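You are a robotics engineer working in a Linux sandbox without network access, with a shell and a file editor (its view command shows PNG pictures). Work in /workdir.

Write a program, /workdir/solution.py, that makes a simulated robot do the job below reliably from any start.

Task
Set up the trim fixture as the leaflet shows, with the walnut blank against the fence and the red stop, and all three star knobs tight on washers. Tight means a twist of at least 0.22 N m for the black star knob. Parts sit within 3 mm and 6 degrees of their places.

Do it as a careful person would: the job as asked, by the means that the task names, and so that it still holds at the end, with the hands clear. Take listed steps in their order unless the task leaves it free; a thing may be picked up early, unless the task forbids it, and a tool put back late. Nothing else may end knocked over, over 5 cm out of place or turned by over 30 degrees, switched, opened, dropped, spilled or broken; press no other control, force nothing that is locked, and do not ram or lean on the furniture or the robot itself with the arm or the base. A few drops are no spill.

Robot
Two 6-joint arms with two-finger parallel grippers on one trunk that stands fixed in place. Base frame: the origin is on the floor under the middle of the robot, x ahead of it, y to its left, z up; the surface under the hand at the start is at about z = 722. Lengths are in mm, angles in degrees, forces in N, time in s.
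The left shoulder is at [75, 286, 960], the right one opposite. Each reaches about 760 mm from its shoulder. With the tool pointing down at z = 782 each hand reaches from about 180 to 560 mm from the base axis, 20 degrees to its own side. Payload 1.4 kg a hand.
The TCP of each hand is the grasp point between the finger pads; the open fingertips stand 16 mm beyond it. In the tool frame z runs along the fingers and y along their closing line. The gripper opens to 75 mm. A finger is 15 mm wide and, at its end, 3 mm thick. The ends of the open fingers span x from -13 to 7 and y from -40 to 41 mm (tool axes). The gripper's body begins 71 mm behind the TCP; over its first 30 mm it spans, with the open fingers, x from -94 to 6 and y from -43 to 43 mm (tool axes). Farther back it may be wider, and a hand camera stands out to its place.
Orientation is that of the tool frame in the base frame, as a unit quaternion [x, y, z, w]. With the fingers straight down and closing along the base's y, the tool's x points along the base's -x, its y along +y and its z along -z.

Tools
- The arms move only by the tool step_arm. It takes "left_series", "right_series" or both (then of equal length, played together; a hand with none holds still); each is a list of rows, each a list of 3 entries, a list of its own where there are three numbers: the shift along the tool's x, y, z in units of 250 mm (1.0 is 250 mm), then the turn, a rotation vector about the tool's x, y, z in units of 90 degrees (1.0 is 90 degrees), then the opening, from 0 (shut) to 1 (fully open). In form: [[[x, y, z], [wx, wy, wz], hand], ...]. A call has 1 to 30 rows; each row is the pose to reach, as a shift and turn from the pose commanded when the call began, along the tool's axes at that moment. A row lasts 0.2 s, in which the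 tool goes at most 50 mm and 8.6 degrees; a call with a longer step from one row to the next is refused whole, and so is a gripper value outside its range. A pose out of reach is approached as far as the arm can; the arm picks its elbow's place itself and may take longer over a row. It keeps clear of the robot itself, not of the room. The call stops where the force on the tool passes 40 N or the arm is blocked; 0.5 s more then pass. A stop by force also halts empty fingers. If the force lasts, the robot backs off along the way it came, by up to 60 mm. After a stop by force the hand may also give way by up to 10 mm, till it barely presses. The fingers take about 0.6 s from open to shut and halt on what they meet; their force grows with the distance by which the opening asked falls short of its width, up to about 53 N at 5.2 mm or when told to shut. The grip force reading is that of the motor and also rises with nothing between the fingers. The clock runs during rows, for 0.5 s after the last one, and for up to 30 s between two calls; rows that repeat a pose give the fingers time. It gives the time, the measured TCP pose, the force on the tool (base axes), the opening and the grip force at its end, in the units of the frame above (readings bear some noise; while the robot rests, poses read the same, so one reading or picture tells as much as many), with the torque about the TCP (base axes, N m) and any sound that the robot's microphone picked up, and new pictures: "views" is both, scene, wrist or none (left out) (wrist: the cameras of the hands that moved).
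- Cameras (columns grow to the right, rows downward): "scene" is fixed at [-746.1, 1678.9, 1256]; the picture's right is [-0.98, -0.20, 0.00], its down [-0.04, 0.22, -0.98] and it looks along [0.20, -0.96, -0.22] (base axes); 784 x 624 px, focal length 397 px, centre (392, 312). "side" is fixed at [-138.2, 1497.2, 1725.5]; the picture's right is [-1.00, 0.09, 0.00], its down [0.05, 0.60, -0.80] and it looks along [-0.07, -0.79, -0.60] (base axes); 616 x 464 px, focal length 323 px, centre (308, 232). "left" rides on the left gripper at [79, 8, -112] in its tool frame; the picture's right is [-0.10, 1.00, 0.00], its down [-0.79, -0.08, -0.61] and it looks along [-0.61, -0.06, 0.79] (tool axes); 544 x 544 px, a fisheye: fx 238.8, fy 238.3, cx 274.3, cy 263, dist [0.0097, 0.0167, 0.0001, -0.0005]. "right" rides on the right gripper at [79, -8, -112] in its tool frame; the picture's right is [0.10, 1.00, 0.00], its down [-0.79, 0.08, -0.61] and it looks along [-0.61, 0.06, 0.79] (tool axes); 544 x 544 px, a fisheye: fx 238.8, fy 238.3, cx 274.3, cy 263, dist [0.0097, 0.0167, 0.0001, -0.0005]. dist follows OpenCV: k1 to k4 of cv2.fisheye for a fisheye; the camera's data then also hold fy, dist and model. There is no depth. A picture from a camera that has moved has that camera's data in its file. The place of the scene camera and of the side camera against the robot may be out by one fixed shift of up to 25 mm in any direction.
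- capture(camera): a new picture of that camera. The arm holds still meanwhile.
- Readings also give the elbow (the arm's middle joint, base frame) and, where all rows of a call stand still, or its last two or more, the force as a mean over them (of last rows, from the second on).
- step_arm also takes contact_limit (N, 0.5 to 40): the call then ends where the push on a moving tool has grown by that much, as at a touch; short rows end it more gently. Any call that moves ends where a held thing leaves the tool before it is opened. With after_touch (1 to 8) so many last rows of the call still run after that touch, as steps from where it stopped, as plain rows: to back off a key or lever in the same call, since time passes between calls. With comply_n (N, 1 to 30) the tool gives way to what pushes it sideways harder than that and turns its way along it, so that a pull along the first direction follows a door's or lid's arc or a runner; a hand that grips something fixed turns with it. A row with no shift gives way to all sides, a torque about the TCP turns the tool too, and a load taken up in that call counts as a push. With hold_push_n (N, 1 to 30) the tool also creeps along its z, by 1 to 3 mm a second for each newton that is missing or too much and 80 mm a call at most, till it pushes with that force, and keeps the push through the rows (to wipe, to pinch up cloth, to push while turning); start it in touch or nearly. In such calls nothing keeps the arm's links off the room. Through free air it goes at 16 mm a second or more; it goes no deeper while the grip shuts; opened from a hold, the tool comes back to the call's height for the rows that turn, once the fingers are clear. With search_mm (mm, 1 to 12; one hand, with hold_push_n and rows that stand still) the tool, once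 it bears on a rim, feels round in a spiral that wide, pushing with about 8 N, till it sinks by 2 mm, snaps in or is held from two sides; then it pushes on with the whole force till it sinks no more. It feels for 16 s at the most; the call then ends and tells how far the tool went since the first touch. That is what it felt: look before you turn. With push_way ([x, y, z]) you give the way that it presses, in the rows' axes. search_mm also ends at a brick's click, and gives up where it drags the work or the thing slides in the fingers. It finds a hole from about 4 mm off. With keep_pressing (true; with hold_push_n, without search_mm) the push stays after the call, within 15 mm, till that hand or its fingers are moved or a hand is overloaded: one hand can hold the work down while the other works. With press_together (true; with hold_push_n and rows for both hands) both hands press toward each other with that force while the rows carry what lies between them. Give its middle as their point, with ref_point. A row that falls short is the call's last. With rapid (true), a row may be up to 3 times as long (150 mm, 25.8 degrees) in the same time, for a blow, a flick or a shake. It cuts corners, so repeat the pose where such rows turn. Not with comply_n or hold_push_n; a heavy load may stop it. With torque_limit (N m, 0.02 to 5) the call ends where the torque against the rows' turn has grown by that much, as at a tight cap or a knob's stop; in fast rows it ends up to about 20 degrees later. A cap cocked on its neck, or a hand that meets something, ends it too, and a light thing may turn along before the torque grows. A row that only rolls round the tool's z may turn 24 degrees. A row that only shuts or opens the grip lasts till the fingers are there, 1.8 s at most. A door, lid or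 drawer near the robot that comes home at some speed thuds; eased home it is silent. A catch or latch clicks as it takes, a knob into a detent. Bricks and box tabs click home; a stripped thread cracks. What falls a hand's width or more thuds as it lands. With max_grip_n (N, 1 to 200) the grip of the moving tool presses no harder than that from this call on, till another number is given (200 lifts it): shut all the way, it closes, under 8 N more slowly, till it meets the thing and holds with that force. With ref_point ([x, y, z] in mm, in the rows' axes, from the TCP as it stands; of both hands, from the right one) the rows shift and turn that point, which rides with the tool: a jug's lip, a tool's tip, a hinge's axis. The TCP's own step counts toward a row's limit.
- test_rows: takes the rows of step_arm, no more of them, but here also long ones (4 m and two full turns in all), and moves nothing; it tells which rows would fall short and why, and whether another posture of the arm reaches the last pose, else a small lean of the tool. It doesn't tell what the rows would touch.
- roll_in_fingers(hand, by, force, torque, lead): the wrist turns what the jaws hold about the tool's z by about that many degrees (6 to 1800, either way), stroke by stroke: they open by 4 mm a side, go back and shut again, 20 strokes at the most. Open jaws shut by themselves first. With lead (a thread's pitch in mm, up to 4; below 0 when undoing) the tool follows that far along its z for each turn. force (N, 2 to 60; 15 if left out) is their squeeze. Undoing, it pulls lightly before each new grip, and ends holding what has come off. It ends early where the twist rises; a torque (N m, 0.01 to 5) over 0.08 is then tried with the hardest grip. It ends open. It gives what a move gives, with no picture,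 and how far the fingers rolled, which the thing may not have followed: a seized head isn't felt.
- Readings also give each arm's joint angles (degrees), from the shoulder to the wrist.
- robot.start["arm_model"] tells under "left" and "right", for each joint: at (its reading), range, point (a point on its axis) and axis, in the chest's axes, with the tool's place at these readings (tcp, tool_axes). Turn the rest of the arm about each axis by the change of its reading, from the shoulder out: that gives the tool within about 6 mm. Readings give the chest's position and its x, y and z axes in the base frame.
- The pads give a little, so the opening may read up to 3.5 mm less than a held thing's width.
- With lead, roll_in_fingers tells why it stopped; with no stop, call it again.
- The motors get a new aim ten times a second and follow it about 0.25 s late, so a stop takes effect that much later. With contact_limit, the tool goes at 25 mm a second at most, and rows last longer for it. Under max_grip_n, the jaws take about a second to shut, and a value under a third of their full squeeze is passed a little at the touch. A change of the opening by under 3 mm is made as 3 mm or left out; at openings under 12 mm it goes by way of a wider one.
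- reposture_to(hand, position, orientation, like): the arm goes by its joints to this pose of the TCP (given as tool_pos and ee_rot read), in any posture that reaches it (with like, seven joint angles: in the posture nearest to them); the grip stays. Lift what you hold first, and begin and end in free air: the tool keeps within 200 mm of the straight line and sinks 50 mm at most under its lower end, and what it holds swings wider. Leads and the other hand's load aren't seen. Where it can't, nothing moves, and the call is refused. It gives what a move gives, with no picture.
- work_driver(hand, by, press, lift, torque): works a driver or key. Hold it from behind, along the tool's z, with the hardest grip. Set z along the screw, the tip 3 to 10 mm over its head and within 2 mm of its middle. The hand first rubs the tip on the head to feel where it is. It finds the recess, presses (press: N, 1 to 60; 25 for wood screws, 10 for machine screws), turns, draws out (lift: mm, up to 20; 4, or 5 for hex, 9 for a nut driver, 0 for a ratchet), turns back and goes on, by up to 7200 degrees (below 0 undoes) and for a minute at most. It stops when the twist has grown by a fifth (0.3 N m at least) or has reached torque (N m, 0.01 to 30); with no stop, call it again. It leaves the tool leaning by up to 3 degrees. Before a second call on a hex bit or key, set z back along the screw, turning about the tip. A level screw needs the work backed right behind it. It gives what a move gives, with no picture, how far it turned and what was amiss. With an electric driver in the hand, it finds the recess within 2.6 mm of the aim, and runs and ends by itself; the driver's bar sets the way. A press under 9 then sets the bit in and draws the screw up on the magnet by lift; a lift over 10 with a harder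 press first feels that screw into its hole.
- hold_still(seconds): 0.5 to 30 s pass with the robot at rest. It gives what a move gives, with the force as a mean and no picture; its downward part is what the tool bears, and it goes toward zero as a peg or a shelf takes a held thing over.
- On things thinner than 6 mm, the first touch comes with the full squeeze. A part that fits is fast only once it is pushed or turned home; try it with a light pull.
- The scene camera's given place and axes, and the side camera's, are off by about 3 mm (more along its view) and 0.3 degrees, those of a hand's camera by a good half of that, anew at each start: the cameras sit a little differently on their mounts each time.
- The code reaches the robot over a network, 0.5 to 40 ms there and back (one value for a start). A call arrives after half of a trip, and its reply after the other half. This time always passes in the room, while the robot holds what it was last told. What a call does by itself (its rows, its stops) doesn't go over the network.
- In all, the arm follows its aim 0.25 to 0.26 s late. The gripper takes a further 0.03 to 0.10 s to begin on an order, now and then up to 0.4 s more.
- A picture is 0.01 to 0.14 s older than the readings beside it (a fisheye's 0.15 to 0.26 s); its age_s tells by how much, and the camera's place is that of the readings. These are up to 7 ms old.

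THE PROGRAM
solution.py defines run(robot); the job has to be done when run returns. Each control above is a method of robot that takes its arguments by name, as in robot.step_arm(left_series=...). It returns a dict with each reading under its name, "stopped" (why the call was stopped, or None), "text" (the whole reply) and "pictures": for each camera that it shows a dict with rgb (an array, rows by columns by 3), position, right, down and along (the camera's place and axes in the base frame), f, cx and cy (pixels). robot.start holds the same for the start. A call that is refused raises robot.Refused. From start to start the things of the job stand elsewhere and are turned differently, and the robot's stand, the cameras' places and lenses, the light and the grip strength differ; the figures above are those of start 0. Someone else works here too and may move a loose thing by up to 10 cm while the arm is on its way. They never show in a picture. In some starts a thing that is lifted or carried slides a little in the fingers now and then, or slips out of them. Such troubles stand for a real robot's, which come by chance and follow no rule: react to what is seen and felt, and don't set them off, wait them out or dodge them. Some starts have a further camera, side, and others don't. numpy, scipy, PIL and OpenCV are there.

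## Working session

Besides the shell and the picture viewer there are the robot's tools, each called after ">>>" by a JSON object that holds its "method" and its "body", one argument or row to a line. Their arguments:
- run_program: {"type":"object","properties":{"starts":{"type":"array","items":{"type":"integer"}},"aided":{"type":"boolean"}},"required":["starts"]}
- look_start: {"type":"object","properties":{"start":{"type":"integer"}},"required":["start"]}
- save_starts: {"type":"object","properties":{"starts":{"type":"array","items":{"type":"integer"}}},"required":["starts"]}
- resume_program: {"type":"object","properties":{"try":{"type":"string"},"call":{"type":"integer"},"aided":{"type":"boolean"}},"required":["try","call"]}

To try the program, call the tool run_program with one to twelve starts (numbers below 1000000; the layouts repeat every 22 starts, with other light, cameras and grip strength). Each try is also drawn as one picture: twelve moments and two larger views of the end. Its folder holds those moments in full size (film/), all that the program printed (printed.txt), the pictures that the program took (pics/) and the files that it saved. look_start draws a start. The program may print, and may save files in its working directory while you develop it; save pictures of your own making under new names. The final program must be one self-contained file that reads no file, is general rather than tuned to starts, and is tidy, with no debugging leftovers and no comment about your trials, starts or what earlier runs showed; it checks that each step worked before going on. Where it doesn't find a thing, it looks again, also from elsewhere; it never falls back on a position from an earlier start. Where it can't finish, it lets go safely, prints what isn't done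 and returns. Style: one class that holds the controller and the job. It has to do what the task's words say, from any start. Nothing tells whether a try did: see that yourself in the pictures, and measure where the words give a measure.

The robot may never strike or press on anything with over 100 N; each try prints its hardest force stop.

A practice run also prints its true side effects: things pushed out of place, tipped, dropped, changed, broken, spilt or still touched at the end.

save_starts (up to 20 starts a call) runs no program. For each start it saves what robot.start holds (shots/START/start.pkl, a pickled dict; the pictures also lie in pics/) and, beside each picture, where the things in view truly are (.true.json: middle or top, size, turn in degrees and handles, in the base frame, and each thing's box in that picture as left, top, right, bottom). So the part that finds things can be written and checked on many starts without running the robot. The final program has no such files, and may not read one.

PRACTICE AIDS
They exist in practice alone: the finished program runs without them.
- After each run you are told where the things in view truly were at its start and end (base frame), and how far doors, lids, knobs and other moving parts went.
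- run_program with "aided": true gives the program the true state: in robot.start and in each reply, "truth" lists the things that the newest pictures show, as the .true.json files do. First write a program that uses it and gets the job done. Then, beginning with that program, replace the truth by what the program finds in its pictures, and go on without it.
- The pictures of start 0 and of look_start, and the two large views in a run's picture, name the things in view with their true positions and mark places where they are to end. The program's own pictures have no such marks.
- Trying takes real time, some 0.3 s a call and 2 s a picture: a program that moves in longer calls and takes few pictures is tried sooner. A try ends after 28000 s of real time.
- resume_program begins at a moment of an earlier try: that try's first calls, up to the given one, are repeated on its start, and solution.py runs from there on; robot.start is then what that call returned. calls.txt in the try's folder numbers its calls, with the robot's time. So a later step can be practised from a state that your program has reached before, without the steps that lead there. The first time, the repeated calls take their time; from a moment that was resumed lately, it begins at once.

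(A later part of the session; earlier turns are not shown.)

```bash
cd /workdir && cat solution.py | sed -n 1,520p
```

```text
"""Sets up the trim fixture with two soft arms, guided by their hand cameras.

Lengths are in mm, angles in degrees and poses are 4 x 4 matrices. All planning is done in the
frame of the parts board: its origin lies on the table under the board's middle, x points away
from the robot and z up. Where the board stands, and how far each arm is from its readings, is
learnt from the pictures while the job goes on.
"""
from types import SimpleNamespace as Record

import cv2
import numpy as np
from scipy.optimize import linprog
from scipy.spatial import ConvexHull
from scipy.spatial.transform import Rotation

X, Y, Z = np.eye(3)
DOWN = np.diag([-1.0, 1.0, -1.0])


def unit(v):
    return v / (np.linalg.norm(v, axis=-1, keepdims=True) + 1e-12)


def turn(vector):
    """Rotation matrices for rotation vectors."""
    vector = np.asarray(vector, float)
    flat = Rotation.from_rotvec(vector.reshape(-1, 3), degrees=True).as_matrix()
    return flat.reshape(vector.shape[:-1] + (3, 3))


def frame(place=(0, 0, 0), rotation=np.eye(3)):
    place, rotation = np.asarray(place, float), np.asarray(rotation, float)
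    pose = np.zeros(np.broadcast_shapes(place.shape[:-1], rotation.shape[:-2]) + (4, 4))
    pose[..., :3, :3], pose[..., :3, 3], pose[..., 3, 3] = rotation, place, 1
    return pose


def carry(pose, points):
    """Points of a frame, as seen from outside it."""
    points = np.asarray(points, float)
    origin = pose[..., :3, 3] if points.ndim == 1 else pose[..., None, :3, 3]
    return points @ np.swapaxes(pose[..., :3, :3], -1, -2) + origin


def nudge(pose, step):
    """The pose shifted by step[:3] and turned about its own origin by step[3:]."""
    step = np.asarray(step, float)
    return frame(pose[..., :3, 3] + step[..., :3], turn(step[..., 3:]) @ pose[..., :3, :3])


def between(start, goal):
    """The step that nudges one pose into another."""
    rotation = goal[..., :3, :3] @ np.swapaxes(start[..., :3, :3], -1, -2)
    vector = Rotation.from_matrix(rotation.reshape(-1, 3, 3)).as_rotvec(degrees=True)
    shift = goal[..., :3, 3] - start[..., :3, 3]
    return np.concatenate([shift, vector.reshape(shift.shape)], -1)


def raised(pose, height):
    return frame((0, 0, height)) @ pose


def swung(pose, pivot, vector):
    """The pose turned about a point, by each of these rotation vectors."""
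    return frame(pivot, turn(vector)) @ frame(-pivot) @ pose


def spread(*deviations):
    """The covariance of independent errors."""
    return np.diag(np.hstack(deviations).astype(float) ** 2)


def oblong(x0, x1, y0, y1):
    return np.array([(x0, y0), (x1, y0), (x1, y1), (x0, y1)], float)


def circle(radius, middle=(0, 0), count=24):
    angle = np.arange(count) * 2 * np.pi / count
    return np.c_[np.cos(angle), np.sin(angle)] * np.reshape(radius, (-1, 1)) + middle


def extruded(outline, low, high):
    return np.vstack([np.c_[outline, np.full(len(outline), z)] for z in (low, high)])


def convex(points):
    hull = ConvexHull(points)
    return Record(corners=hull.points[hull.vertices], planes=np.unique(hull.equations.round(6), axis=0))


def shape(prisms, holes=(), pieces=None, **more):
    """A body of upright prisms (outline, low, high) with holes (x, y, radius) and convex pieces."""
    pieces = [convex(extruded(*prism)) for prism in pieces or prisms]
    corners = np.vstack([piece.corners for piece in pieces])
    return Record(prisms=prisms, holes=holes, pieces=pieces, corners=corners,
                  radius=np.linalg.norm(corners, axis=1).max(), **more)


def bar(length, width, height, **more):
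    cuts = np.linspace(-length / 2, length / 2, 5)
    sides, ends = (-width / 2, width / 2), (-height / 2, height / 2)
    return shape([(oblong(cuts[0], cuts[-1], *sides), *ends)],
                 pieces=[(oblong(a, b, *sides), *ends) for a, b in zip(cuts, cuts[1:])], **more)


TABLE_HEIGHT = 722.0
BOARD_TOP, PLATE_TOP, STUD_TOP = 12.0, 28.9, 61.5
PIN_HOLES = [(12.7, 100.1), (12.7, -100.1)]
STUDS = [(-59.4, 80.2), (-59.4, -9.9), (-51.4, -112.2)]
STAR = circle(17.25 + 2.75 * np.cos(np.arange(48) * np.pi / 4), count=48)
COMB = np.array([(-75, 3.5), (62, 3.5), (75, 29.5), (-62, 29.5)])
SHAPES = {
    'board': shape([(oblong(-160, 160, -400, 400), 0, BOARD_TOP)]),
    'plate': shape([(oblong(-104.6, 35, -150, 150), BOARD_TOP, PLATE_TOP)], [(*at, 5.3) for at in PIN_HOLES]),
    'stud': shape([(circle(4), PLATE_TOP, STUD_TOP - 1)]),
    'pin block': shape([(oblong(-13.7, 13.7, -35.7, 35.7), BOARD_TOP, 26)]),
    'washer rail': shape([(oblong(-74.8, 74.8, -4, 4), BOARD_TOP, 20)]),
    'pin': shape([(circle(5), -24.6, 24.6)], mass=0.033),
    'fence': bar(280, 30, 30, holes=[(100, 0, 5.3), (-100, 0, 5.3)], mass=0.17),
    'stop': shape([(oblong(-21.75, 21.75, -34.75, 34.75), -7.8, 7.8)], [(0, -13, 4.4)], mass=0.05),
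    'blank': bar(220, 12, 20, mass=0.035),
    'featherboard': shape([(np.vstack([oblong(-75, 75, -29.5, 3.5)[:3], COMB[[1, 2, 3, 0]]]), -8, 8)],
                          [(45, -14.6, 4.6), (-45, -14.6, 4.6)],
                          [(oblong(-75, 75, -29.5, 3.5), -8, 8), (COMB, -8, 8)], mass=0.12),
    'washer': shape([(circle(12), -1.5, 1.5)], [(0, 0, 4.5)], mass=0.009),
    'knob': shape([(circle(9.5), -12, -1), (STAR, -1, 12)], [(0, 0, 4)],
                  [(circle(9.5), -12, -1), (STAR[4::8], -1, 12)]
                  + [(STAR[(np.r_[-3:4, 21:28] + first) % 48], -1, 12) for first in (0, 8, 16)], mass=0.025),
}
FIXED = [('board', (0, 0)), ('plate', (0, 0)), ('pin block', (-85, -345)), ('washer rail', (-30, -262))]
FIXED += [('stud', at) for at in STUDS]

COUNTS = {'featherboard': 1, 'stop': 1, 'fence': 1, 'blank': 1, 'knob': 3, 'pin': 2, 'washer': 3}
PIN_SEATS = [frame((*at, 42)) for at in PIN_HOLES]
SEATS = {'pin': PIN_SEATS,
         'fence': [frame((12.7, 0.5, PLATE_TOP + 15), turn(90 * Z))],
         'stop': [frame((-38.4, -112.2, PLATE_TOP + 8), turn(-90 * Z))],
         'blank': [frame((-8.3, 19.8, PLATE_TOP + 10), turn(90 * Z))],
         'featherboard': [frame((-45.1, 35.2, PLATE_TOP + 8), turn(-90 * Z))],
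         'washer': [frame((*at, PLATE_TOP + 17.5)) for at in STUDS],
         'knob': [frame((*at, PLATE_TOP + 31)) for at in STUDS]}
BESIDE_FENCE = frame((-11, 9, 0))
HOLDERS = {'pin': [frame((-85, y, 37)) for y in (-323, -367)] + PIN_SEATS,
           'blank': [SEATS['blank'][0], BESIDE_FENCE @ SEATS['blank'][0]],
           'washer': [frame((x, -262, 21.5)) for x in (-85, -30, 25)]}
LEAST_LIKENESS = {'featherboard': 0.25, 'stop': 0.25, 'fence': 0.16, 'blank': 0.2, 'knob': 0.18, 'pin': 0.18,
                  'washer': 0.33}
CLOSE_VIEWS = [(200, 15, (-25, 25)), (200, 15, (-25, 25)), (185, 25, (-40, 12)), (215, 5, (-12, 40))]

TABLE = np.array([(-390, -515), (260, 650)])
LEAFLET_FOOT = 172
LEAFLET = [np.array([(LEAFLET_FOOT + z / 1.45, y + side, z) for z in (0, 60, 280) for side in (0, 40)])
           for y in range(-220, 220, 40)]
SHELF = extruded(oblong(-90, 175, -440, 440), 800, 865)
RELIEF_MIDDLE = np.array([450, 700])


def resting(kind, *tilts):
    """The poses in which a part lies on the level z = 0 after these turns."""
    rotations = turn(np.array(tilts, float))
    return [frame((0, 0, -(SHAPES[kind].corners @ rotation[2]).min()), rotation) for rotation in rotations]


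ROUND = ('pin', 'washer', 'knob')
BARS = ('fence', 'blank')
HALF_TURNS = turn(180 * np.vstack([np.zeros(3), Y, X, Z]))
ROUND_TURNS = (turn(np.arange(0, 180, 15)[:, None] * Z)[:, None] @ HALF_TURNS).reshape(-1, 3, 3)
EQUAL_TURNS = {'pin': ROUND_TURNS, 'washer': ROUND_TURNS, 'knob': turn(np.arange(0, 360, 60)[:, None] * Z),
               'fence': HALF_TURNS, 'blank': HALF_TURNS, 'stop': HALF_TURNS[:2], 'featherboard': HALF_TURNS[:1]}
RESTS = {'pin': resting('pin', 0 * X, 90 * Y), 'washer': resting('washer', 0 * X),
         'knob': resting('knob', 0 * X, 53 * X, 90 * X, 180 * X), 'fence': resting('fence', 0 * X, 90 * X),
         'blank': resting('blank', 0 * X, 90 * X), 'stop': resting('stop', 0 * X, 90 * Y),
         'featherboard': resting('featherboard', 0 * X)}
USUAL_REST = {kind: rests[int(kind == 'pin')] for kind, rests in RESTS.items()}

# Grips: the turn of the closing line from the part's y, the width, the point held, and a cost.
GRIPS = {'pin': [(0, 10, (0, 0, 15), 0)],
         'washer': [(0, 24, (0, 0, 0), 0)],
         'knob': [(0, 35, (0, 0, 5.5), 0), (90, 40, (0, 0, 5.5), 0.5)],
         'fence': [(0, 30, (x, 0, 2), (x / 35) ** 2) for x in range(-60, 61, 15)],
         'blank': [(0, 12, (x, 0, 1), (x / 60) ** 2) for x in range(-80, 81, 20)],
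         'stop': [(90, 44, (0, y, 2), (y / 24) ** 2) for y in range(-24, 25, 12)]
         + [(0, 70, (x, 0, 2), 3 + (x / 12) ** 2) for x in (-12, 0, 12)],
         'featherboard': [(0, 59, (x, 0, 2), (x / 30) ** 2) for x in range(-45, 46, 15)]}
# Where on the pads that point may lie: tool x and z, and a cost.
PADS = {'pin': [(-1, 5, 0)], 'washer': [(0, 11.5, 0), (0, 14.3, 1), (4, 14.5, 1.5), (-5, 14.5, 1.5)],
        'knob': [(-0.5, 9, 0), (0, 12.5, 0.7)], 'fence': [(-2, 3, 0)], 'blank': [(-1, 8, 0)],
        'stop': [(-0.5, 9, 0), (0, 11, 0.3)], 'featherboard': [(-0.5, 9, 0), (0, 11, 0.3)]}

# Colours, as soft bounds on sums of log(R/B), log(R/G) and log brightness, all against the board's grey,
# and of log brightness against what lies around.
TINTS = {'stop': [((0, 1, 0, 0), 0.42, 9, 0.1), ((-0.6, 1, 0, 0), 0.05, 9, 0.05)],
         'featherboard': [((1, 0, 0, 0), 0.8, 9, 0.15), ((-0.09, 1, 0, 0), -9, 0.165, 0.025)],
         'fence': [((1, 0, 0, 0), 0.26, 1.1, 0.22), ((-0.36, 1, 0, 0), -9, 0.085, 0.025),
                   ((1.5, 0, 1, 0), -0.1, 9, 0.2)],
         'blank': [((0, 1, 0, 0), 0.08, 0.6, 0.04), ((-0.36, 1, 0, 0), 0.075, 0.25, 0.025),
                   ((1.2, 0, 1, 0), -9, 0.6, 0.1)],
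         'pin': [((1, 0, 0, 0), 0.8, 9, 0.1), ((-0.09, 1, 0, 0), 0.09, 0.45, 0.03), ((0, 0, 1, 0), -1.3, 9, 0.2)],
         'knob': [((0, 0, 0, 1), -9, -0.45, 0.25), ((1, 0, 0, 0), -9, 0.4, 0.1)]}

# How a part goes on: its heights over the seat where it enters and where it is let go,
# and how many mm a degree of its turn matters.
FITS = {'pin': (12, 0, 0.02), 'fence': (38, 2, 1.8), 'stop': (33, 2, 0.5), 'blank': (0, 0, 0.7),
        'featherboard': (33, 19, 0.9), 'washer': (17, 5, 0.02), 'knob': (14, 7.4, 0.02)}
LEANS = {'fence': np.arange(6)}
HOLE_PLAY = 0.8
JAW_ROOM = 6
PITCH = 1.25
TIGHT = 0.5
CARRY_COST = 3
LEAN_COST = 2.3
RELAY_COST = {'pin': 6}

# Cuts through a finger, from its tip back: tool z, the span in x, and the span in y from its pad.
FINGER = [(16, -8, 7, 0, 3), (-12, -36, 8, 0, 5), (-55, -84, 11, 0, 23), (-71, -95, 11, 0, 24)]
HAND = [(oblong(-94, 8, -44, 44), -101, -68), (circle(30, (-44, 0), 12), -215, -101),
        (oblong(-150, -70, -32, 32), -220, -150)]
WASHER_TIPS = np.array([(x, y, 16) for x in (-8, 0, 7) for y in (-16, -12.5, 12.5, 16)])
CAMERA_BODY = carry(frame((79, 0, -112), turn(-38 * Y)), extruded(oblong(-15, 15, -24, 24), -28, 2))

JOINTS = [0, 1, 3, 4, 5, 6]
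STIFFNESS = np.radians([80, 80, 80, 10, 10, 10])
SHOULDER = np.eye(6)[1]
LEAST_BEND = 22
FRICTION = np.array([0.45, 1.4, 0.8, 0.85, 0.8, 0.75])
PULSE_START = np.array([0.62, 1.8, 1.05, 0.95, 1.0, 0.88])
PULSE_GAIN = np.array([0.8, 0.9, 0.9, 0.65, 0.7, 0.75])
PULSE_EFFORT = np.array([0.2, 0.35, 0.35, 0.02, 0.02, 0.02])
JOINT_SETS = np.arange(1, 64)[:, None] >> np.arange(6) & 1

# An arm's hidden errors, where they lie in its estimate, and how large they may be.
OFFSET, SAG, SCALE, STAND, MOUNT, LOCAL = (slice(start, start + 6) for start in range(0, 36, 6))
LOCAL_ERROR = spread([0.8] * 3, [0.25] * 3)
HIDDEN_ERROR = spread([2.0] * 6, [0, 0.15, 0.25, 0.6, 0.6, 0.6], [0.5] * 6, [25, 25, 6, 0.4, 0.4, 2],
                      [1.3] * 3, [0.15] * 3, np.sqrt(np.diag(LOCAL_ERROR)))
ARM_SLIP = spread([0] * 30, [2.6] * 3, [0.6] * 3)
BOARD_SLIP = spread([0] * 18, [15, 25, 0, 0, 0, 2.5], [0] * 12)


class Mishap(Exception):
    """A step did not go as it should."""


class TrimFixture:
    """The controller of both arms and the job that they do."""

    def __init__(self, robot):
        self.robot = robot
        self.reply = robot.start
        self.random = np.random.default_rng(0)
        self.arms = [self.new_arm(name) for name in ('left', 'right')]
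        self.fixed = [self.new_thing(kind, frame((*at, 0))) for kind, at in FIXED]
        self.parts = []
        self.failures = []
        self.retries = 0
        self.hand_clouds = {}

    def new_arm(self, name):
        start = self.robot.start
        model = start['arm_model'][name]
        chest = frame(start['chest position'], np.transpose(start['chest axes']))
        home = frame(model['tcp'], Rotation.from_matrix(np.transpose(model['tool_axes'])).as_matrix())
        arm = Record(name=name, side=1 if name == 'left' else -1, home=chest @ home,
                     at=np.array(model['at'])[JOINTS], limits=np.array(model['range'])[JOINTS].T,
                     points=carry(chest, np.array(model['point'])[JOINTS]),
                     axes=unit(np.array(model['axis'])[JOINTS] @ chest[:3, :3].T),
                     stand=frame(), hidden=np.zeros(36), doubt=HIDDEN_ERROR.copy(),
                     pulse=np.tile(PULSE_START, (2, 1)), opening=75.0, held=None)
        self.read(arm)
        arm.seen_at = arm.joints
        arm.aim = self.forward(arm, arm.joints).pose
        picture = start['pictures'][name]
        axes = np.transpose([picture['right'], picture['down'], picture['along']])
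        arm.mount = np.linalg.inv(arm.aim) @ frame(picture['position'], Rotation.from_matrix(axes).as_matrix())
        return arm

    @staticmethod
    def new_thing(kind, pose):
        return Record(kind=kind, shape=SHAPES[kind], pose=pose, placed=False, tries=0)

    # Kinematics

    @staticmethod
    def forward(arm, joints, stand=frame()):
        """The tool's pose and Jacobian and the joints' points and axes, for any stack of angles."""
        steps = turn((joints - arm.at)[..., None] * arm.axes)
        links = frame(arm.points - (steps @ arm.points[..., None])[..., 0], steps)
        chain, points, axes = stand, [], []
        for index in range(6):
            chain = chain @ links[..., index, :, :]
            points.append(carry(chain, arm.points[index]))
            axes.append(chain[..., :3, :3] @ arm.axes[index])
        pose, points, axes = chain @ arm.home, np.stack(points, -2), np.stack(axes, -2)
        sweep = np.radians(np.cross(axes, pose[..., None, :3, 3] - points))
        return Record(pose=pose, points=points, axes=axes,
                      jacobian=np.swapaxes(np.concatenate([sweep, axes], -1), -1, -2))

    @staticmethod
    def torques(state, place, force, first=6):
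        """What a force at a place asks of the first so many joints, in N m."""
        moments = np.cross(place[..., None, :] - state.points, force) / 1000
        return (moments * state.axes).sum(-1) * (np.arange(6) < first)

    def bending(self, arm, joints):
        """How far the true joint angles lie from their readings, and the terms that make that up."""
        state = self.forward(arm, joints)
        points = np.moveaxis(state.points, -2, 0)
        masses = [(1.0, (points[1] + points[2]) / 2, 2), (0.9, (points[2] + points[3]) / 2, 3),
                  (0.5, points[4], 5), (0.8, carry(state.pose, (-44, 0, -100)), 6)]
        load = sum(self.torques(state, place, -9.81 * mass * Z, first) for mass, place, first in masses)
        travel = (joints - (0, 50, 65, 55, 90, 0)) / 60
        return arm.hidden[OFFSET] + arm.hidden[SAG] * load + arm.hidden[SCALE] * travel, load, travel

    def stickiness(self, arm, joints):
        """Each joint's friction against its usual one; the shoulder's grows with its load."""
        return 1 + SHOULDER * (0.075 * np.abs(self.bending(arm, joints)[1]) - 0.7)

    def state(self, arm, joints=None):
        """Where the arm truly is on the board at these readings, as far as that is known."""
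        joints = arm.joints if joints is None else joints
        state = self.forward(arm, joints + self.bending(arm, joints)[0], self.stand(arm))
        state.pose = nudge(state.pose, arm.hidden[LOCAL])
        return state

    @staticmethod
    def stand(arm):
        return nudge(arm.stand, arm.hidden[STAND])

    def base(self, arm):
        return carry(self.stand(arm), arm.points[0])

    def tool(self, arm):
        return self.state(arm).pose

    def camera(self, arm):
        return self.tool(arm) @ nudge(arm.mount, arm.hidden[MOUNT])

    def inverse(self, arm, poses, near=None):
        """The readings that bring the tool to these poses, and how many degrees of room they leave."""
        stand, poses = self.stand(arm), nudge(poses, -arm.hidden[LOCAL])
        if near is None:
            local = np.linalg.inv(stand) @ poses
            wrist = carry(local, (-44, 0, -160)) - arm.points[0]
            bearing = np.degrees(np.arctan2(wrist[..., 1], wrist[..., 0]))
            heading = np.degrees(np.arctan2(-local[..., 0, 1], local[..., 1, 1]))
            near = np.zeros(poses.shape[:-2] + (6,)) + (0, 55, 70, 55, 90, 0)
            near[..., 0], near[..., 5] = -arm.side * bearing, arm.side * ((heading - bearing + 180) % 360 - 180)
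        joints = np.array(np.broadcast_to(near, poses.shape[:-2] + (6,)))
        low, high = arm.limits + self.bending(arm, arm.joints)[0]
        low[2] = 28
        weights = np.array([1, 1, 1, 4, 4, 4])
        for _ in range(14):
            state = self.forward(arm, joints, stand)
            error = between(state.pose, poses) * weights
            if np.abs(error).max() < 0.01:
                break
            slope = state.jacobian * weights[:, None]
            back = np.swapaxes(slope, -1, -2)
            step = np.linalg.solve(back @ slope + 0.003 * np.eye(6), back @ error[..., None])[..., 0]
            joints = np.clip(joints + step / np.maximum(1, np.abs(step).max(-1, keepdims=True) / 25), low, high)
        room = np.minimum(joints - low, high - joints)
        room = np.minimum(room.min(-1), np.maximum(room[..., 2] - 7, 0))
        room = np.where(np.abs(error).max(-1) < 0.3, room, -1)
        return joints - self.bending(arm, joints - self.bending(arm, joints)[0])[0], room

    def camera_slope(self, arm):
        """How the camera's pose changes with each of the arm's hidden errors."""
        state, stand, camera = self.state(arm), self.stand(arm), self.camera(arm)
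        _, load, travel = self.bending(arm, arm.joints)

        def about(pivot, axes):
            lever = np.radians(np.cross(axes.T, camera[:3, 3] - pivot).T)
            return np.block([[axes, lever], [np.zeros((3, 3)), axes]])

        at_tool = about(state.pose[:3, 3], np.eye(3))
        by_joint = at_tool @ state.jacobian
        return np.hstack([by_joint, by_joint * load, by_joint * travel, about(stand[:3, 3], np.eye(3)),
                          about(camera[:3, 3], state.pose[:3, :3]), at_tool])

    @staticmethod
    def forget(arm):
        """Lets the local part of the arm's error fade with the way gone since its last picture."""
        kept = np.ones(36)
        kept[LOCAL] = 0.9 * np.exp(-np.abs(arm.joints - arm.seen_at).max() / 30)
        arm.hidden = arm.hidden * kept
        arm.doubt = arm.doubt * np.outer(kept, kept)
        arm.doubt[LOCAL, LOCAL] += LOCAL_ERROR * (1 - kept[-1] ** 2)
        arm.seen_at = arm.joints

    # Motion

    def read(self, arm):
        """Takes the arm's readings from the last reply; the tool's place sharpens its rounded angles."""
        joints = np.array(self.reply[arm.name + '_joint angles'], float)[JOINTS]
        state = self.forward(arm, joints)
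        slope = state.jacobian[:3]
        miss = self.reply[arm.name + '_tool_pos'] - state.pose[:3, 3]
        arm.joints = joints + slope.T @ np.linalg.solve(slope @ slope.T + 6 * np.eye(3), miss)
        arm.width = self.reply[arm.name + '_width']
        arm.force = np.array(self.reply[arm.name + '_contact_force'])

    def take_aim(self, arm, joints):
        """Sends the arm to an absolute aim, so that the program knows what the motors were told."""
        arm.aim = self.forward(arm, joints).pose
        self.robot.reposture_to(hand=arm.name, position=arm.aim[:3, 3].tolist(), like=np.insert(joints, 2, 0).tolist(),
                                orientation=Rotation.from_matrix(arm.aim[:3, :3]).as_quat().tolist())
        self.reply = self.robot.hold_still(seconds=0.5)
        self.read(arm)

    def play(self, arm, rows, **options):
        """Plays rows of joint aims, with what the held part weighs made up for."""
        rows = np.array(rows)
        if arm.held:
            rows -= self.torques(self.state(arm), arm.held.pose[:3, 3], -9.81 * arm.held.shape.mass * Z) / STIFFNESS
        rows[:, 2] = np.maximum(rows[:, 2], LEAST_BEND)
        aims = self.forward(arm, np.clip(rows, arm.limits[0] + 0.3, arm.limits[1] - 0.3)).pose
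        for first in range(0, len(aims), 30):
            self.send(arm, aims[first:first + 30], **options)

    def send(self, arm, aims, views='none', **options):
        steps = between(frame(), np.linalg.inv(arm.aim) @ np.array(aims))
        series = [[(step[:3] / 250).tolist(), (step[3:] / 90).tolist(), arm.opening / 75] for step in steps]
        self.reply = self.robot.step_arm(**{arm.name + '_series': series}, views=views, rapid=True, **options)
        arm.aim = aims[-1]
        self.read(arm)
        if arm.held:
            arm.held.pose = self.camera(arm) @ arm.grasp
        if self.reply['stopped']:
            reason = self.reply['stopped']
            self.take_aim(arm, arm.joints - 2 * SHOULDER)
            raise Mishap(f'the {arm.name} arm was stopped: {reason}')

    def rows_along(self, arm, waypoints, speed):
        """Rows through joint waypoints that start and end gently and lead each joint by its friction."""
        waypoints = np.array(waypoints)
        poses = self.forward(arm, waypoints).pose
        shifts, turns = np.linalg.norm(between(poses[:-1], poses[1:]).reshape(-1, 2, 3), axis=2).T
        lengths = np.max([shifts, 3.6 * turns, 4 * np.abs(np.diff(waypoints, axis=0)).max(1)], 0) + 1e-6
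        along = np.r_[0, np.cumsum(lengths)]
        phase = np.linspace(0, 1, int(along[-1] / speed) + 4)
        eased = along[-1] * (phase - 0.7 * np.sin(2 * np.pi * phase) / (2 * np.pi))
        rows = np.transpose([np.interp(eased, along, column) for column in waypoints.T])
        half = (len(rows) + 1) // 2
        ways = np.array([rows[min(index + 2, len(rows) - 1)] - rows[max(index - half // 2 - 2, 0)]
                         for index in range(len(rows))])
        whole = waypoints[-1] - waypoints[0]
        ways = np.where(np.abs(ways) > 0.15, ways, whole * (np.abs(whole) > 0.15))
        return list(rows + np.sign(ways) * FRICTION * self.stickiness(arm, rows))

    def follow(self, arm, *legs):
        """Moves through legs of (joint waypoints, mm a row) and leaves the motors slack at the end."""
        rows, joints = [], arm.joints
        for waypoints, speed in legs:
            rows += self.rows_along(arm, [joints, *waypoints], speed)
            joints = waypoints[-1]
        self.play(arm, rows + [rows[-1]] * 2 + [joints])

    def line(self, arm, goal, start=None, near=None):
        """Joint waypoints on a straight line, as far as the arm reaches along it."""
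        start = self.tool(arm) if start is None else start
        poses = nudge(start, between(start, goal) * np.linspace(0.2, 1, 5)[:, None])
        joints, room = self.inverse(arm, poses, arm.joints if near is None else near)
        return joints if room.min() >= 0 else joints[:max(1, np.argmax(room < 0))]

    def slide(self, arm, goal, speed=12):
        self.follow(arm, (self.line(arm, goal), speed))

    def travel(self, arm, goal):
        """Goes to these joint angles over everything on the table."""
        ground = self.relief(12, [arm.held])
        points = np.vstack([self.hand_points(arm.opening), self.held_points(arm)])
        phase = np.linspace(0, 1, 21)[1:, None]
        for arch in (0, 4, 8, 14, 22, 32):
            path = arm.joints + (goal - arm.joints) * np.clip(phase * 1.25 - 0.125, 0, 1)
            path[:, 1] -= arch * np.minimum(1, 10 * np.minimum(phase, 1 - phase))[:, 0]
            gaps = self.clearance(ground, self.state(arm, np.vstack([arm.joints, path])).pose, points)
            distance = np.abs(goal - arm.joints).max()
            if gaps[2:-2].min() > min(30, min(gaps[0], gaps[-1]) - 2 + distance):
                break
        self.follow(arm, (path, 45))

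    def pulse(self, arm, error, point, spin=0.5, height=0.5, tilt=0.6):
        """Corrects a small error of a point that rides with the tool, by one kick of the joints.

        The wrist's joints take fine steps and the large ones coarse steps, so those join in only where it pays.
        """
        state = self.state(arm)
        slope = state.jacobian.copy()
        slope[:3] += np.radians(np.cross(slope[3:].T, point - state.pose[:3, 3]).T)
        weights = np.array([1, 1, height, tilt, tilt, spin])
        slopes, error = slope * weights[:, None] * JOINT_SETS[:, None], error * weights
        back = np.swapaxes(slopes, 1, 2)
        steps = np.linalg.solve(back @ slopes + 0.02 * np.eye(6), back @ error[:, None])
        best = np.argmin((((slopes @ steps)[..., 0] - error) ** 2).sum(1) + JOINT_SETS @ PULSE_EFFORT)
        step, used = steps[best, :, 0], JOINT_SETS[best]
        start, way, size = arm.joints, np.sign(step) * used, np.abs(step)
        if size.max() > 2.5:
            self.follow(arm, ([start + step], 10))
            return
        row, column = (way > 0).astype(int), np.arange(6)
        breakaway = arm.pulse[row, column] * self.stickiness(arm, start)
        kick = start + way * (breakaway + size + (1 / PULSE_GAIN - 1) * np.minimum(size, 0.8))
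        self.play(arm, [start, kick, kick, start + step])
        gone = (arm.joints - start) * way
        short = np.where(gone < 0.03, np.maximum(size, 0.2), size - gone)
        learnt = arm.pulse[row, column] + 0.5 * np.clip(short, -0.5, 0.5) * used
        arm.pulse[row, column] = np.clip(learnt, 0.5 * PULSE_START, 2 * PULSE_START)

    def settle(self, arm, goal, across=1.0, upright=1.5):
        """Brings the tool to a pose close by, going by the readings, and tells how far off it stays."""
        for slack in np.maximum(1, np.linspace(0.6, 1.8, 11)):
            tool = self.tool(arm)
            error = between(tool, goal)
            if max(np.hypot(*error[:2]) / across, abs(error[2]) / upright, np.abs(error[3:]).max() / 1.2) < slack:
                break
            self.pulse(arm, error, tool[:3, 3], height=across / upright)
        return np.abs(between(self.tool(arm), goal)[:3]).max()

    def grip(self, arm, opening, force=200):
        arm.opening = float(np.clip(opening, 0, 75))
```

```bash
cd /workdir && cat solution.py | sed -n 520,960p
```

```text
        arm.opening = float(np.clip(opening, 0, 75))
        self.send(arm, [arm.aim] * 5, max_grip_n=force)

    def snap(self, arm):
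        self.send(arm, [arm.aim], views='wrist')
        self.forget(arm)
        return self.new_view(arm, self.reply['pictures'][arm.name])

    def look(self, arm):
        """Takes a picture with the arm at rest and finds the camera in it."""
        view = self.snap(arm)
        self.locate(view)
        if arm.held:
            arm.held.pose = self.camera(arm) @ arm.grasp
        return view

    # Pictures

    @staticmethod
    def project(view, points):
        local = (points - view.pose[:3, 3]) @ view.pose[:3, :3]
        across = np.hypot(local[..., 0], local[..., 1]) + 1e-9
        angle = np.minimum(np.arctan2(across, local[..., 2]), 1.8)
        radius = angle * np.polyval(view.lens, angle ** 2)
        return local[..., :2] * (radius / across)[..., None] * view.focal + view.centre

    @staticmethod
    def sample(image, pixels):
        grid = pixels.reshape(len(pixels), -1, 2).astype(np.float32)
        values = cv2.remap(image, grid, None, cv2.INTER_LINEAR, borderMode=cv2.BORDER_CONSTANT)
        return values.reshape(pixels.shape[:-1] + image.shape[2:])

    def cover(self, view, pieces, margin=0):
        """The pixels that these convex clouds of points cover."""
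        mask = np.zeros(view.image.shape[:2], np.uint8)
        for piece in pieces:
            outline = cv2.convexHull((self.project(view, piece) * 16).astype(np.int32))
            cv2.fillConvexPoly(mask, outline, 1, shift=4)
        return cv2.dilate(mask, np.ones((2 * margin + 1,) * 2, np.uint8)) > 0

    @staticmethod
    def finger_pieces(width):
        pieces = []
        for side in (1, -1):
            cuts = [np.c_[oblong(x0, x1, y0, y1) + (0, width / 2), np.full(4, z)] * (1, side, 1)
                    for z, x0, x1, y0, y1 in FINGER]
            pieces += [np.vstack(pair) for pair in zip(cuts, cuts[1:])]
        return pieces

    def new_view(self, arm, picture):
        """A picture of a hand camera, with the pixels that the hand itself leaves free."""
        view = Record(arm=arm, pose=self.camera(arm), lens=np.r_[picture['dist'][::-1], 1], tints={},
                      focal=np.array([picture['f'], picture['fy']]), centre=np.array([picture['cx'], picture['cy']]),
                      image=cv2.GaussianBlur(picture['rgb'].astype(np.float32), (0, 0), 0.6))
        rows, columns = np.indices(view.image.shape[:2])
        inside = np.hypot(columns - view.centre[0], rows - view.centre[1]) < 1.09 * view.focal[0]
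        carriage = oblong(-95, 11, -arm.width / 2 - 24, max(44, arm.width / 2 + 24)) * (1, arm.side)
        hand = self.finger_pieces(arm.width) + [extruded(*prism) for prism in HAND + [(carriage, -72, -63)]]
        view.free = inside & ~self.cover(view, [carry(self.tool(arm), piece) for piece in hand], 4)
        return view

    def tint(self, view, kind):
        """How much each pixel has the colour of this kind of part, from 0 to 1."""
        if not view.tints:
            grid = np.stack(np.meshgrid(np.arange(-150, 151, 10), np.arange(-390, 391, 10), [BOARD_TOP]), -1)
            grid = grid.reshape(-1, 3)
            pixels = self.project(view, grid[~self.hidden_by(self.fixed[1], view.pose[:3, 3], grid, 3)])
            colours = self.sample(view.image, pixels)[self.sample(view.free.astype(np.float32), pixels) > 0.99]
            grey = np.median(colours, 0) if len(colours) > 20 else np.full(3, 120.0)
            red, green, blue = np.moveaxis(np.log((view.image + 2) / (grey + 2)), -1, 0).astype(np.float32)
            bright = np.maximum(red, blue)
            around = cv2.morphologyEx(cv2.blur(bright, (5, 5)), cv2.MORPH_CLOSE, np.ones((65, 65), np.uint8))
            view.tints[None] = np.dstack([red - blue, red - green, bright, bright - around.clip(-0.6, 0.1)])
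            slope = np.hypot(*np.gradient(green))
            view.tints['washer'] = slope ** 2 / (slope ** 2 + 0.035 ** 2)
        if kind not in view.tints:
            tint = 1
            for weights, low, high, soft in TINTS[kind]:
                value = view.tints[None] @ np.float32(weights)
                tint = tint * np.clip(0.5 + np.minimum(value - low, high - value) / (2 * soft), 0, 1)
            view.tints[kind] = tint
        return view.tints[kind]

    # Edges

    @staticmethod
    def edges(thing, eye):
        """Short lengths of the edges that face the eye: middles, ways, and kinds.

        Kind 1 is part of the outline and 2 the rim of a hole; both have their inside on the left.
        """
        eye = carry(np.linalg.inv(thing.pose), eye)
        runs = []
        for outline, low, high in thing.shape.prisms:
            ahead = np.roll(outline, -1, 0)
            way = unit(ahead - outline)
            front = ((eye[:2] - outline) * way[:, ::-1] * (1, -1)).sum(1) > 0
            for level, sense, facing in ((high, 1, eye[2] > high), (low, -1, eye[2] < low)):
                ends = [np.c_[points, np.full(len(points), level)][front | facing] for points in (outline, ahead)]
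                runs.append((*ends[::sense if facing else -sense], (front != facing)[front | facing]))
            before = np.roll(front, 1)
            sharp = (way * np.roll(way, 1, 0)).sum(1) < 0.6
            shown = (front != before) | (front & sharp & (len(outline) < 12))
            heights = np.where(before[shown, None], (low, high), (high, low)).T
            runs.append((*(np.c_[outline[shown], z] for z in heights), (front != before)[shown]))
        top, bottom = thing.shape.corners[:, 2].max(), thing.shape.corners[:, 2].min()
        for x, y, radius in thing.shape.holes:
            rim = np.c_[circle(radius, (x, y), 16), np.full(16, top if eye[2] > top else bottom)]
            runs.append((rim, np.roll(rim, -1 if eye[2] > top else 1, 0), np.full(16, 2)))
        starts, ends, kinds = (np.concatenate(column) for column in zip(*runs))
        counts = np.maximum(1, np.linalg.norm(ends - starts, axis=1) // (2.9 + thing.shape.radius / 200)).astype(int)
        run = np.repeat(np.arange(len(counts)), counts)
        ways = (ends - starts)[run] / counts[run, None]
        middles = starts[run] + ways * (np.arange(len(run)) - (np.cumsum(counts) - counts)[run] + 0.5)[:, None]
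        return carry(thing.pose, middles), ways @ thing.pose[:3, :3].T, kinds[run]

    @staticmethod
    def hidden_by(thing, eye, points, margin):
        """Which points lie behind or within the thing, made thicker by the margin."""
        back = np.linalg.inv(thing.pose)
        eye, points = carry(back, eye), carry(back, points)
        hidden = np.zeros(len(points), bool)
        near = np.linalg.norm(np.cross(unit(points - eye), eye), axis=1) < thing.shape.radius + 2
        for piece in thing.shape.pieces if near.any() else ():
            normals = piece.planes[:, :3]
            rate = (points[near] - eye) @ normals.T
            cross = (margin - piece.planes[:, 3] - normals @ eye) / np.where(np.abs(rate) < 1e-9, 1e-9, rate)
            hidden[near] |= np.where(rate < 0, cross, 0).max(1) < np.where(rate >= 0, cross, 1).min(1).clip(max=1)
        return hidden

    def probe(self, view, things, pivot, doubt):
        """Seeks the visible edges of these things in the picture, each across its own way."""
        eye = view.pose[:3, 3]
        found = [self.edges(thing, eye) for thing in things]
        names = np.repeat([thing.kind for thing in things], [len(points) for points, _, _ in found])
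        points, ways, kinds = (np.concatenate(column) for column in zip(*found))
        free = view.free.astype(np.float32)
        shown = (self.sample(free, self.project(view, points)) > 0.5) & ((names != 'board') | (points[:, 2] > 11))
        for other in self.fixed + self.parts + things[:1]:
            loose = all(other is not thing for thing in things + self.fixed)
            margin = 1.0 if loose and things[0] is self.fixed[0] else -0.3
            shown[shown] = ~self.hidden_by(other, eye, points[shown], margin) if shown.any() else False
        if not shown.any():
            return None
        points, ways, kinds, names = points[shown], ways[shown], kinds[shown], names[shown]
        pixels = self.project(view, points)
        along = (self.project(view, points + ways / 100) - pixels) * 100
        share = np.minimum(1, np.linalg.norm(along, axis=1) / 4)
        along = unit(along)
        across = along[:, ::-1] * (-1, 1)
        slope = ((self.project(view, points + np.eye(3)[:, None] / 100) - pixels) * across).sum(-1).T * 100
        slope = np.c_[slope, np.radians(np.cross(points - pivot, slope))]
        reach = int(np.clip(2.5 * np.percentile(np.sqrt((slope @ doubt * slope).sum(1)), 80), 4, 60))
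        offsets = np.arange(-reach - 2.0, reach + 3)
        line = pixels[:, None] + across[:, None] * offsets[:, None]
        colour = sum(self.sample(view.image, line + side * along[:, None]) for side in (-1.3, 0, 1.3)) / 3
        change = (colour[:, 2:] - colour[:, :-2]) / 2
        strength = np.sqrt((change ** 2).mean(-1) + 3 * change.var(-1))
        outward_lighter = ((kinds == 2) & (names != 'washer')) | ((kinds == 1) & (names == 'stud'))
        strength[outward_lighter] = change[outward_lighter].mean(-1)
        strength[names == 'board'] = change[names == 'board'] @ (0.8, 0, -0.8)
        strength = np.maximum(strength, 0) * (self.sample(free, line[:, 1:-1]) > 0.99)
        before, here, after = strength[:, :-2], strength[:, 1:-1], strength[:, 2:]
        peaks = (here > before) & (here >= after) & (before > 0) & (after > 0)
        contrast = peaks * here / (colour[:, 2:-2].mean(-1) + 25)
        weight = contrast ** 2 / (contrast ** 2 + 0.03 ** 2) * (contrast > 0.01)
        if things[0].kind in TINTS:
            tint = self.sample(self.tint(view, things[0].kind), line)
            inner, outer = tint[:, :-4], tint[:, 4:]
            weight *= np.where(kinds[:, None] == 1, 0.15 + 0.85 * inner * (1 - 0.7 * outer), 0.7)
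        best = np.argsort(-weight * (1 + contrast), 1)[:, :4]
        shift = offsets[2:-2] + np.clip((before - after) / 2 / np.minimum(before - 2 * here + after, -1e-9), -0.5, 0.5)
        return Record(shift=np.take_along_axis(shift, best, 1), weight=np.take_along_axis(weight, best, 1),
                      share=share, slope=slope, reach=np.full(len(share), reach))

    @staticmethod
    def agreement(edges, steps, blur):
        misfit = edges.shift - (steps @ edges.slope.T)[..., None]
        return edges.weight * edges.share[:, None] / (1 + (misfit / blur) ** 2) ** 2

    def descend(self, edges, step, mean, sureness, blurs):
        """Robust least squares from one first guess: the step, its information, and its merit."""
        rows = np.arange(len(edges.share))
        for blur in blurs:
            agreement = self.agreement(edges, step, blur)
            best = agreement.argmax(1)
            weighted = edges.slope.T * agreement[rows, best] / 0.8 ** 2
            information = weighted @ edges.slope
            step = np.linalg.solve(information + sureness, weighted @ edges.shift[rows, best] + sureness @ mean)
        merit = self.agreement(edges, step, blurs[-1]).max(1).sum()
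        return Record(step=step, information=information, merit=merit, count=edges.share.sum(), edges=edges,
                      rank=merit - (step - mean) @ sureness @ (step - mean) / 2)

    def align(self, views, things, pivot, doubt):
        """Finds the motion about the pivot that lays the things' edges on those in the pictures."""
        sureness, moved, fit = np.linalg.inv(doubt), frame(pivot), None
        for _ in range(4):
            back = frame(pivot) @ np.linalg.inv(moved)
            probes = [self.probe(Record(**{**vars(view), 'pose': back @ view.pose}), things, pivot, doubt)
                      for view in views]
            probes = [vars(probe) for probe in probes if probe]
            if not probes:
                return None
            edges = Record(**{key: np.concatenate([probe[key] for probe in probes]) for key in probes[0]})
            mean, reach = between(frame(pivot), back @ frame(pivot)), edges.reach.max()
            if reach > 5:
                guesses = self.random.multivariate_normal(np.zeros(6), doubt, 20 * reach + 100)
                guesses[0] = 0
                few = Record(**{key: value[::1 + len(value) // 300] for key, value in vars(edges).items()})
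                order = np.argsort(-self.agreement(few, guesses, reach / 5).max(-1).sum(-1))[:10]
                fits = [self.descend(edges, guess, mean, sureness, np.geomspace(reach * 0.3, 1.5, 8))
                        for guess in guesses[order]]
                fit = max(fits, key=lambda candidate: candidate.rank)
            else:
                fit = self.descend(edges, np.zeros(6), mean, sureness, [2, 1.5, 1, 1, 0.8, 0.8])
            moved = moved @ frame(fit.step[:3], turn(fit.step[3:]))
            doubt = doubt / 9
            if reach <= 5 and np.abs(edges.slope @ fit.step).max() < 0.7:
                break
        fit.motion = moved @ np.linalg.inv(frame(pivot))
        return fit

    def locate(self, view):
        """Finds the camera by the board's edges, and learns the arm's errors from that."""
        arm, eye = view.arm, view.pose[:3, 3]
        slope = self.camera_slope(arm)

        def seek(doubt):
            return self.align([view], self.fixed, eye, slope @ doubt @ slope.T)

        fit, second = seek(arm.doubt), seek(arm.doubt + ARM_SLIP)
        if fit and second and second.merit > 1.1 * fit.merit + 6 + np.sum((carry(second.motion, eye) - eye) ** 2) / 2:
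            fit, arm.doubt = second, arm.doubt + ARM_SLIP
        if fit and fit.merit < 0.33 * fit.count:
            second = seek(arm.doubt + BOARD_SLIP)
            if second and second.merit > 1.3 * fit.merit + 10:
                fit, arm.doubt = second, arm.doubt + BOARD_SLIP
        view.located = bool(fit) and fit.merit > max(25, 0.15 * fit.count)
        if view.located:
            expected = slope @ arm.doubt @ slope.T
            found = np.linalg.inv(fit.motion) @ view.pose
            noise = np.linalg.inv(fit.information + 1e-6 * np.eye(6)) * 2
            gain = arm.doubt @ slope.T @ np.linalg.inv(expected)
            for _ in range(2):
                arm.hidden = arm.hidden + gain @ between(self.camera(arm), found)
            arm.doubt = arm.doubt - arm.doubt @ slope.T @ np.linalg.solve(expected + noise, slope @ arm.doubt)
            view.pose = found
        return fit

    def find_board(self, views):
        """Seeks the grey board on the wooden table; the pose found is in the views' own frame."""
        cell = 6
        xs, ys = np.arange(150, 960, cell), np.arange(-900, 901, cell)
        grid = np.stack(np.meshgrid(xs, ys, [TABLE_HEIGHT + BOARD_TOP], indexing='ij'), -1)[:, :, 0]
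        greyness = 0
        for view in views:
            pixels = self.project(view, grid)
            colour = self.sample(view.image, pixels)
            warmth = (colour[..., 0] - colour[..., 2]) / (colour[..., 0] + colour[..., 2] + 20)
            light = colour.mean(-1) * (self.sample(view.free.astype(np.float32), pixels) > 0.99)
            usable = light > 0.4 * np.percentile(light, 95)
            low, high = np.percentile(warmth[usable], (5, 60))
            greyness = greyness + np.clip(((low + high) / 2 - warmth) / (high - low) * 3, -1, 1) * usable
        offsets = np.stack(np.meshgrid(*[np.arange(-80, 81) * cell] * 2, [0], indexing='ij'), -1)[:, :, 0]
        found = []
        for yaw in range(-45, 46, 3):
            beyond = (np.abs(offsets @ turn(yaw * Z)) - (160, 400, 100)).max(-1)
            template = np.select([beyond < -50, beyond < 0, beyond < 50], [0.3, 1, -1]).astype(np.float32)
            match = cv2.filter2D(greyness.astype(np.float32), -1, template, borderType=cv2.BORDER_CONSTANT)
            row, column = np.unravel_index(match.argmax(), match.shape)
            found.append((match.max(), xs[row], ys[column], yaw))
        _, x, y, yaw = max(found)
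        return frame((x, y, TABLE_HEIGHT), turn(yaw * Z))

    def refine(self, part, views, doubt):
        """Fits a part's pose to its edges in the pictures."""
        fit = self.align(views, [part], part.pose[:3, 3], doubt)
        if fit:
            part.pose = fit.motion @ part.pose
        return fit

    # Finding parts

    def loose(self):
        return [part for part in self.parts if not part.placed]

    def sightings(self, kind, views, middle, reach):
        """Poses in which the pictures, laid out on the table, look like this kind of part; the best first."""
        cell = 1.5 if kind in ('pin', 'washer') else 3
        low, high = np.maximum(TABLE[0], middle[:2] - reach), np.minimum(TABLE[1], middle[:2] + reach)
        grid = np.stack(np.meshgrid(*map(np.arange, low, high, (cell, cell)), indexing='ij'), -1)
        ground = self.height_at(self.relief(0, self.loose()), grid)
        points = np.dstack([grid, ground + USUAL_REST[kind][2, 3] * (2 if kind == 'washer' else 1)])
        known = [carry(part.pose, piece.corners) for part in self.parts for piece in part.shape.pieces
                 if not (part.placed and part.kind in ('stop', 'featherboard'))]
        looks = weights = 0
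        for view in views:
            clear = (view.free & ~self.cover(view, known + LEAFLET, 3)).astype(np.float32)
            pixels, sight = self.project(view, points), view.pose[:3, 3] - points
            weight = self.sample(clear, pixels) * (250 * sight[..., 2] / (sight ** 2).sum(-1)) ** 3
            looks = looks + weight * (2 * self.sample(self.tint(view, kind), pixels) - 1)
            weights = weights + weight
        looks = (looks / (weights + 0.01)).astype(np.float32)
        found = []
        for pose, template in self.templates(kind, cell):
            match = cv2.filter2D(looks, -1, template, borderType=cv2.BORDER_CONSTANT) * (ground < 50)
            peaks = (match == cv2.dilate(match, np.ones((9, 9), np.uint8))) & (match > 0.4)
            found += [(match[at], frame((*grid[at], ground[at])) @ pose) for at in zip(*np.nonzero(peaks))]
        kept = []
        for _, pose in sorted(found, key=lambda pair: -pair[0]):
            if all(np.linalg.norm(pose[:2, 3] - other[:2, 3]) > 18 for other in kept):
                kept.append(pose)
        return kept

    @staticmethod
    def templates(kind, cell):
        """A part's resting poses, each with a picture from above that is positive on it and negative round it."""
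        size = int((SHAPES[kind].radius + 14) / cell)
        grid = np.stack(np.meshgrid(*[np.arange(-size, size + 1) * cell] * 2, indexing='ij'), -1)
        yaws = [0] if kind in ('knob', 'washer') else np.arange(0, 180, 4 if SHAPES[kind].radius > 100 else 10)
        for yaw in yaws:
            pose = frame(rotation=turn(yaw * Z)) @ USUAL_REST[kind]
            planes = ConvexHull(carry(pose, SHAPES[kind].corners)[:, :2]).equations
            beyond = (grid @ planes[:, :2].T + planes[:, 2]).max(-1)
            if kind == 'washer':
                on = (np.abs(beyond) < 0.9) | (np.abs(beyond + 7.6) < 0.9)
                off = (np.abs(beyond + 3.8) < 1.2) | (np.abs(beyond - 6) < 1.5)
            else:
                on, off = beyond < -2 * (kind == 'knob'), (beyond > cell) & (beyond < 4 * cell)
            yield pose, (on / on.sum() - off / off.sum()).astype(np.float32)

    def guesses(self, kind, sighting):
        """The poses that a sighting may stand for."""
        place = sighting[:3, 3] - USUAL_REST[kind][2, 3] * Z
        if kind == 'knob':
            ground = self.height_at(self.relief(0, self.loose()), place[:2] + circle(9, count=8))
            return [frame((*place[:2], level), turn(yaw * Z)) @ rest for level in np.unique(ground)
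                    for rest in RESTS[kind] for yaw in ((0, 30) if abs(rest[2, 2]) > 0.99 else range(0, 360, 30))]
        yaw = np.degrees(np.arctan2(-sighting[0, 1], sighting[1, 1]))
        halves = (0, 180) if kind in ('stop', 'featherboard') else (0,)
        shifts = np.arange(-36, 37, 12) if kind in BARS else (0,)
        return [frame(place, turn((yaw + half) * Z)) @ frame(shift * X) @ rest
                for rest in RESTS[kind] for half in halves for shift in shifts]

    def likeness(self, part, views, fit):
        """How well a fitted part explains the pictures, from 0 to 1: by all its edges, by those that
        fix it in its least certain direction, and by its colour."""
        if not fit or fit.count < 8:
            return 0
        ways = unit(fit.edges.slope[:, :3]) @ part.pose[:3, :2]
        agreement = self.agreement(fit.edges, fit.step, 0.8).max(1)
        weakest = (agreement @ ways ** 2 / (fit.edges.share @ ways ** 2 + 2)).min()
        colour = np.clip(0.4 + self.contrast(part, views), 0, 1) if part.kind in TINTS else 1
        return colour * (fit.merit / (fit.count + 5) + weakest) / 2

    def contrast(self, part, views):
        """How much more a part has its colour than what lies round it; for a bar, also at either end."""
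        tint = np.hstack([self.tint(view, part.kind)[view.free] for view in views])

        def covered(shift, margin=0):
            pieces = [carry(part.pose, piece.corners + shift * X) for piece in part.shape.pieces]
            return np.hstack([self.cover(view, pieces, margin)[view.free] for view in views])

        def mean(zone, usual=0, weight=1):
            return (tint[zone].sum() + usual * weight) / (zone.sum() + weight)

        on = covered(0)
        inside, outside = mean(on), mean(covered(0, 6) & ~on)
        ends = [mean(on & ~covered(-shift), inside, 30) - mean(covered(shift) & ~on, outside, 30)
                for shift in (-15, 15) if part.kind in BARS]
        return min([inside - outside] + ends)

    def propped(self, part, ground):
        """The pose in which a part comes to lie when it is lowered onto uneven ground."""
        offsets = self.body(part) @ part.pose[:3, :3].T
        needed = self.height_at(ground, offsets + part.pose[:3, 3]) - offsets[:, 2]
        height, along, across = linprog([1, 0, 0], -np.c_[np.ones(len(offsets)), offsets[:, :2]], -needed,
                                        bounds=[(None, None), (-0.4, 0.4), (-0.4, 0.4)]).x
        return nudge(part.pose, (0, 0, height - part.pose[2, 3], *np.degrees((across, -along, 0))))

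    def examine(self, kind, poses, views, shift=4):
        """The part of this kind that fits the pictures best, starting from each of these poses."""
        place = poses[0][:3, 3]
        views = [view for view in views if self.sample(view.free.astype(np.float32), self.project(view, place[None]))]
        views = sorted(views, key=lambda view: np.sum((view.pose[:3, 3] - place) ** 2) / view.pose[2, 3])[:3]
        ground = self.relief(0, self.loose())
        best = Record(likeness=0)
        for pose in poses if views else ():
            starts = [(pose, 0)]
            if kind == 'pin':
                starts += [(pose, 1)] * int(pose[2, 2] > 0.9)
            elif np.ptp(self.height_at(ground, carry(pose, SHAPES[kind].corners))) > 5:
                starts += [(pose, 1), (self.propped(self.new_thing(kind, pose), ground), 1)]
            for start, leaning in starts:
                part = self.new_thing(kind, start)
                spin = min(10, 350 / part.shape.radius)
                fit = self.refine(part, views, self.pose_doubt(part, shift, 0.4 + 2 * leaning, 0.5 + 5 * leaning, spin))
                sunk = kind == 'washer' and self.clearance(ground, part.pose, extruded(circle(10), 0, 0)) < -3
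                unusual = leaning + (kind == 'fence' and abs(pose[2, 2]) < 0.5) + 2 * sunk
                part.likeness = self.likeness(part, views, fit) * (0.7 if kind == 'pin' else 0.88) ** unusual
                best = max(best, part, key=lambda thing: thing.likeness)
        return best

    def find(self, kind, views, count=1, middle=np.zeros(3), reach=700):
        """Up to so many parts of this kind that the pictures show near a place and that are not yet known."""
        if not views:
            return []
        choices = [self.guesses(kind, pose) for pose in self.sightings(kind, views, middle, reach)[:count + 2]]
        choices += [[pose] for pose in HOLDERS.get(kind, ()) if np.abs(pose[:2, 3] - middle[:2]).max() < reach]
        found = []
        for part in sorted((self.examine(kind, poses, views) for poses in choices), key=lambda part: -part.likeness):
            if part.likeness > LEAST_LIKENESS[kind] and len(found) < count and not any(
                    other.kind == kind and np.linalg.norm((other.pose - part.pose)[:2, 3]) < 20
                    for other in self.parts + found):
                found.append(part)
        return found

    def close_views(self, place):
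        """Pictures of a place from two sides, by the nearer hand; after a mishap from other sides."""
        distance, lean, swings = CLOSE_VIEWS[self.retries % len(CLOSE_VIEWS)]
        for arm in sorted(self.arms, key=lambda arm: np.linalg.norm(self.base(arm) - place)):
            views = [self.look_at(arm, place, distance, lean, swing) for swing in swings]
            views = [view for view in views if view and view.located]
            if views:
                return views
        return []

    def fetch(self, kind, goal):
        """A loose part of this kind, freshly seen: where it was last, or else anywhere on the table."""
        places, tries = [holder[:3, 3] for holder in HOLDERS.get(kind, ())[:1]], 0
        known = [part for part in self.loose() if part.kind == kind]
        if known:
            last = min(known, key=lambda part: np.linalg.norm((part.pose - goal)[:3, 3]) + 400 * part.tries)
            places, tries = [last.pose[:3, 3] * (1, 1, 0) + 25 * Z] + places, last.tries
            self.parts = [part for part in self.parts if part is not last]
        places = places or [goal[:3, 3]]
        others = np.stack(np.meshgrid((-270, -80, 90), np.arange(-440, 441, 220), [BOARD_TOP]), -1).reshape(-1, 3)
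        for at in places + sorted(others, key=lambda other: np.linalg.norm(other - places[0])):
            missing = COUNTS[kind] - sum(part.kind == kind for part in self.parts)
            found = self.find(kind, self.close_views(at), missing, at, 150 + SHAPES[kind].radius)
            if found:
```

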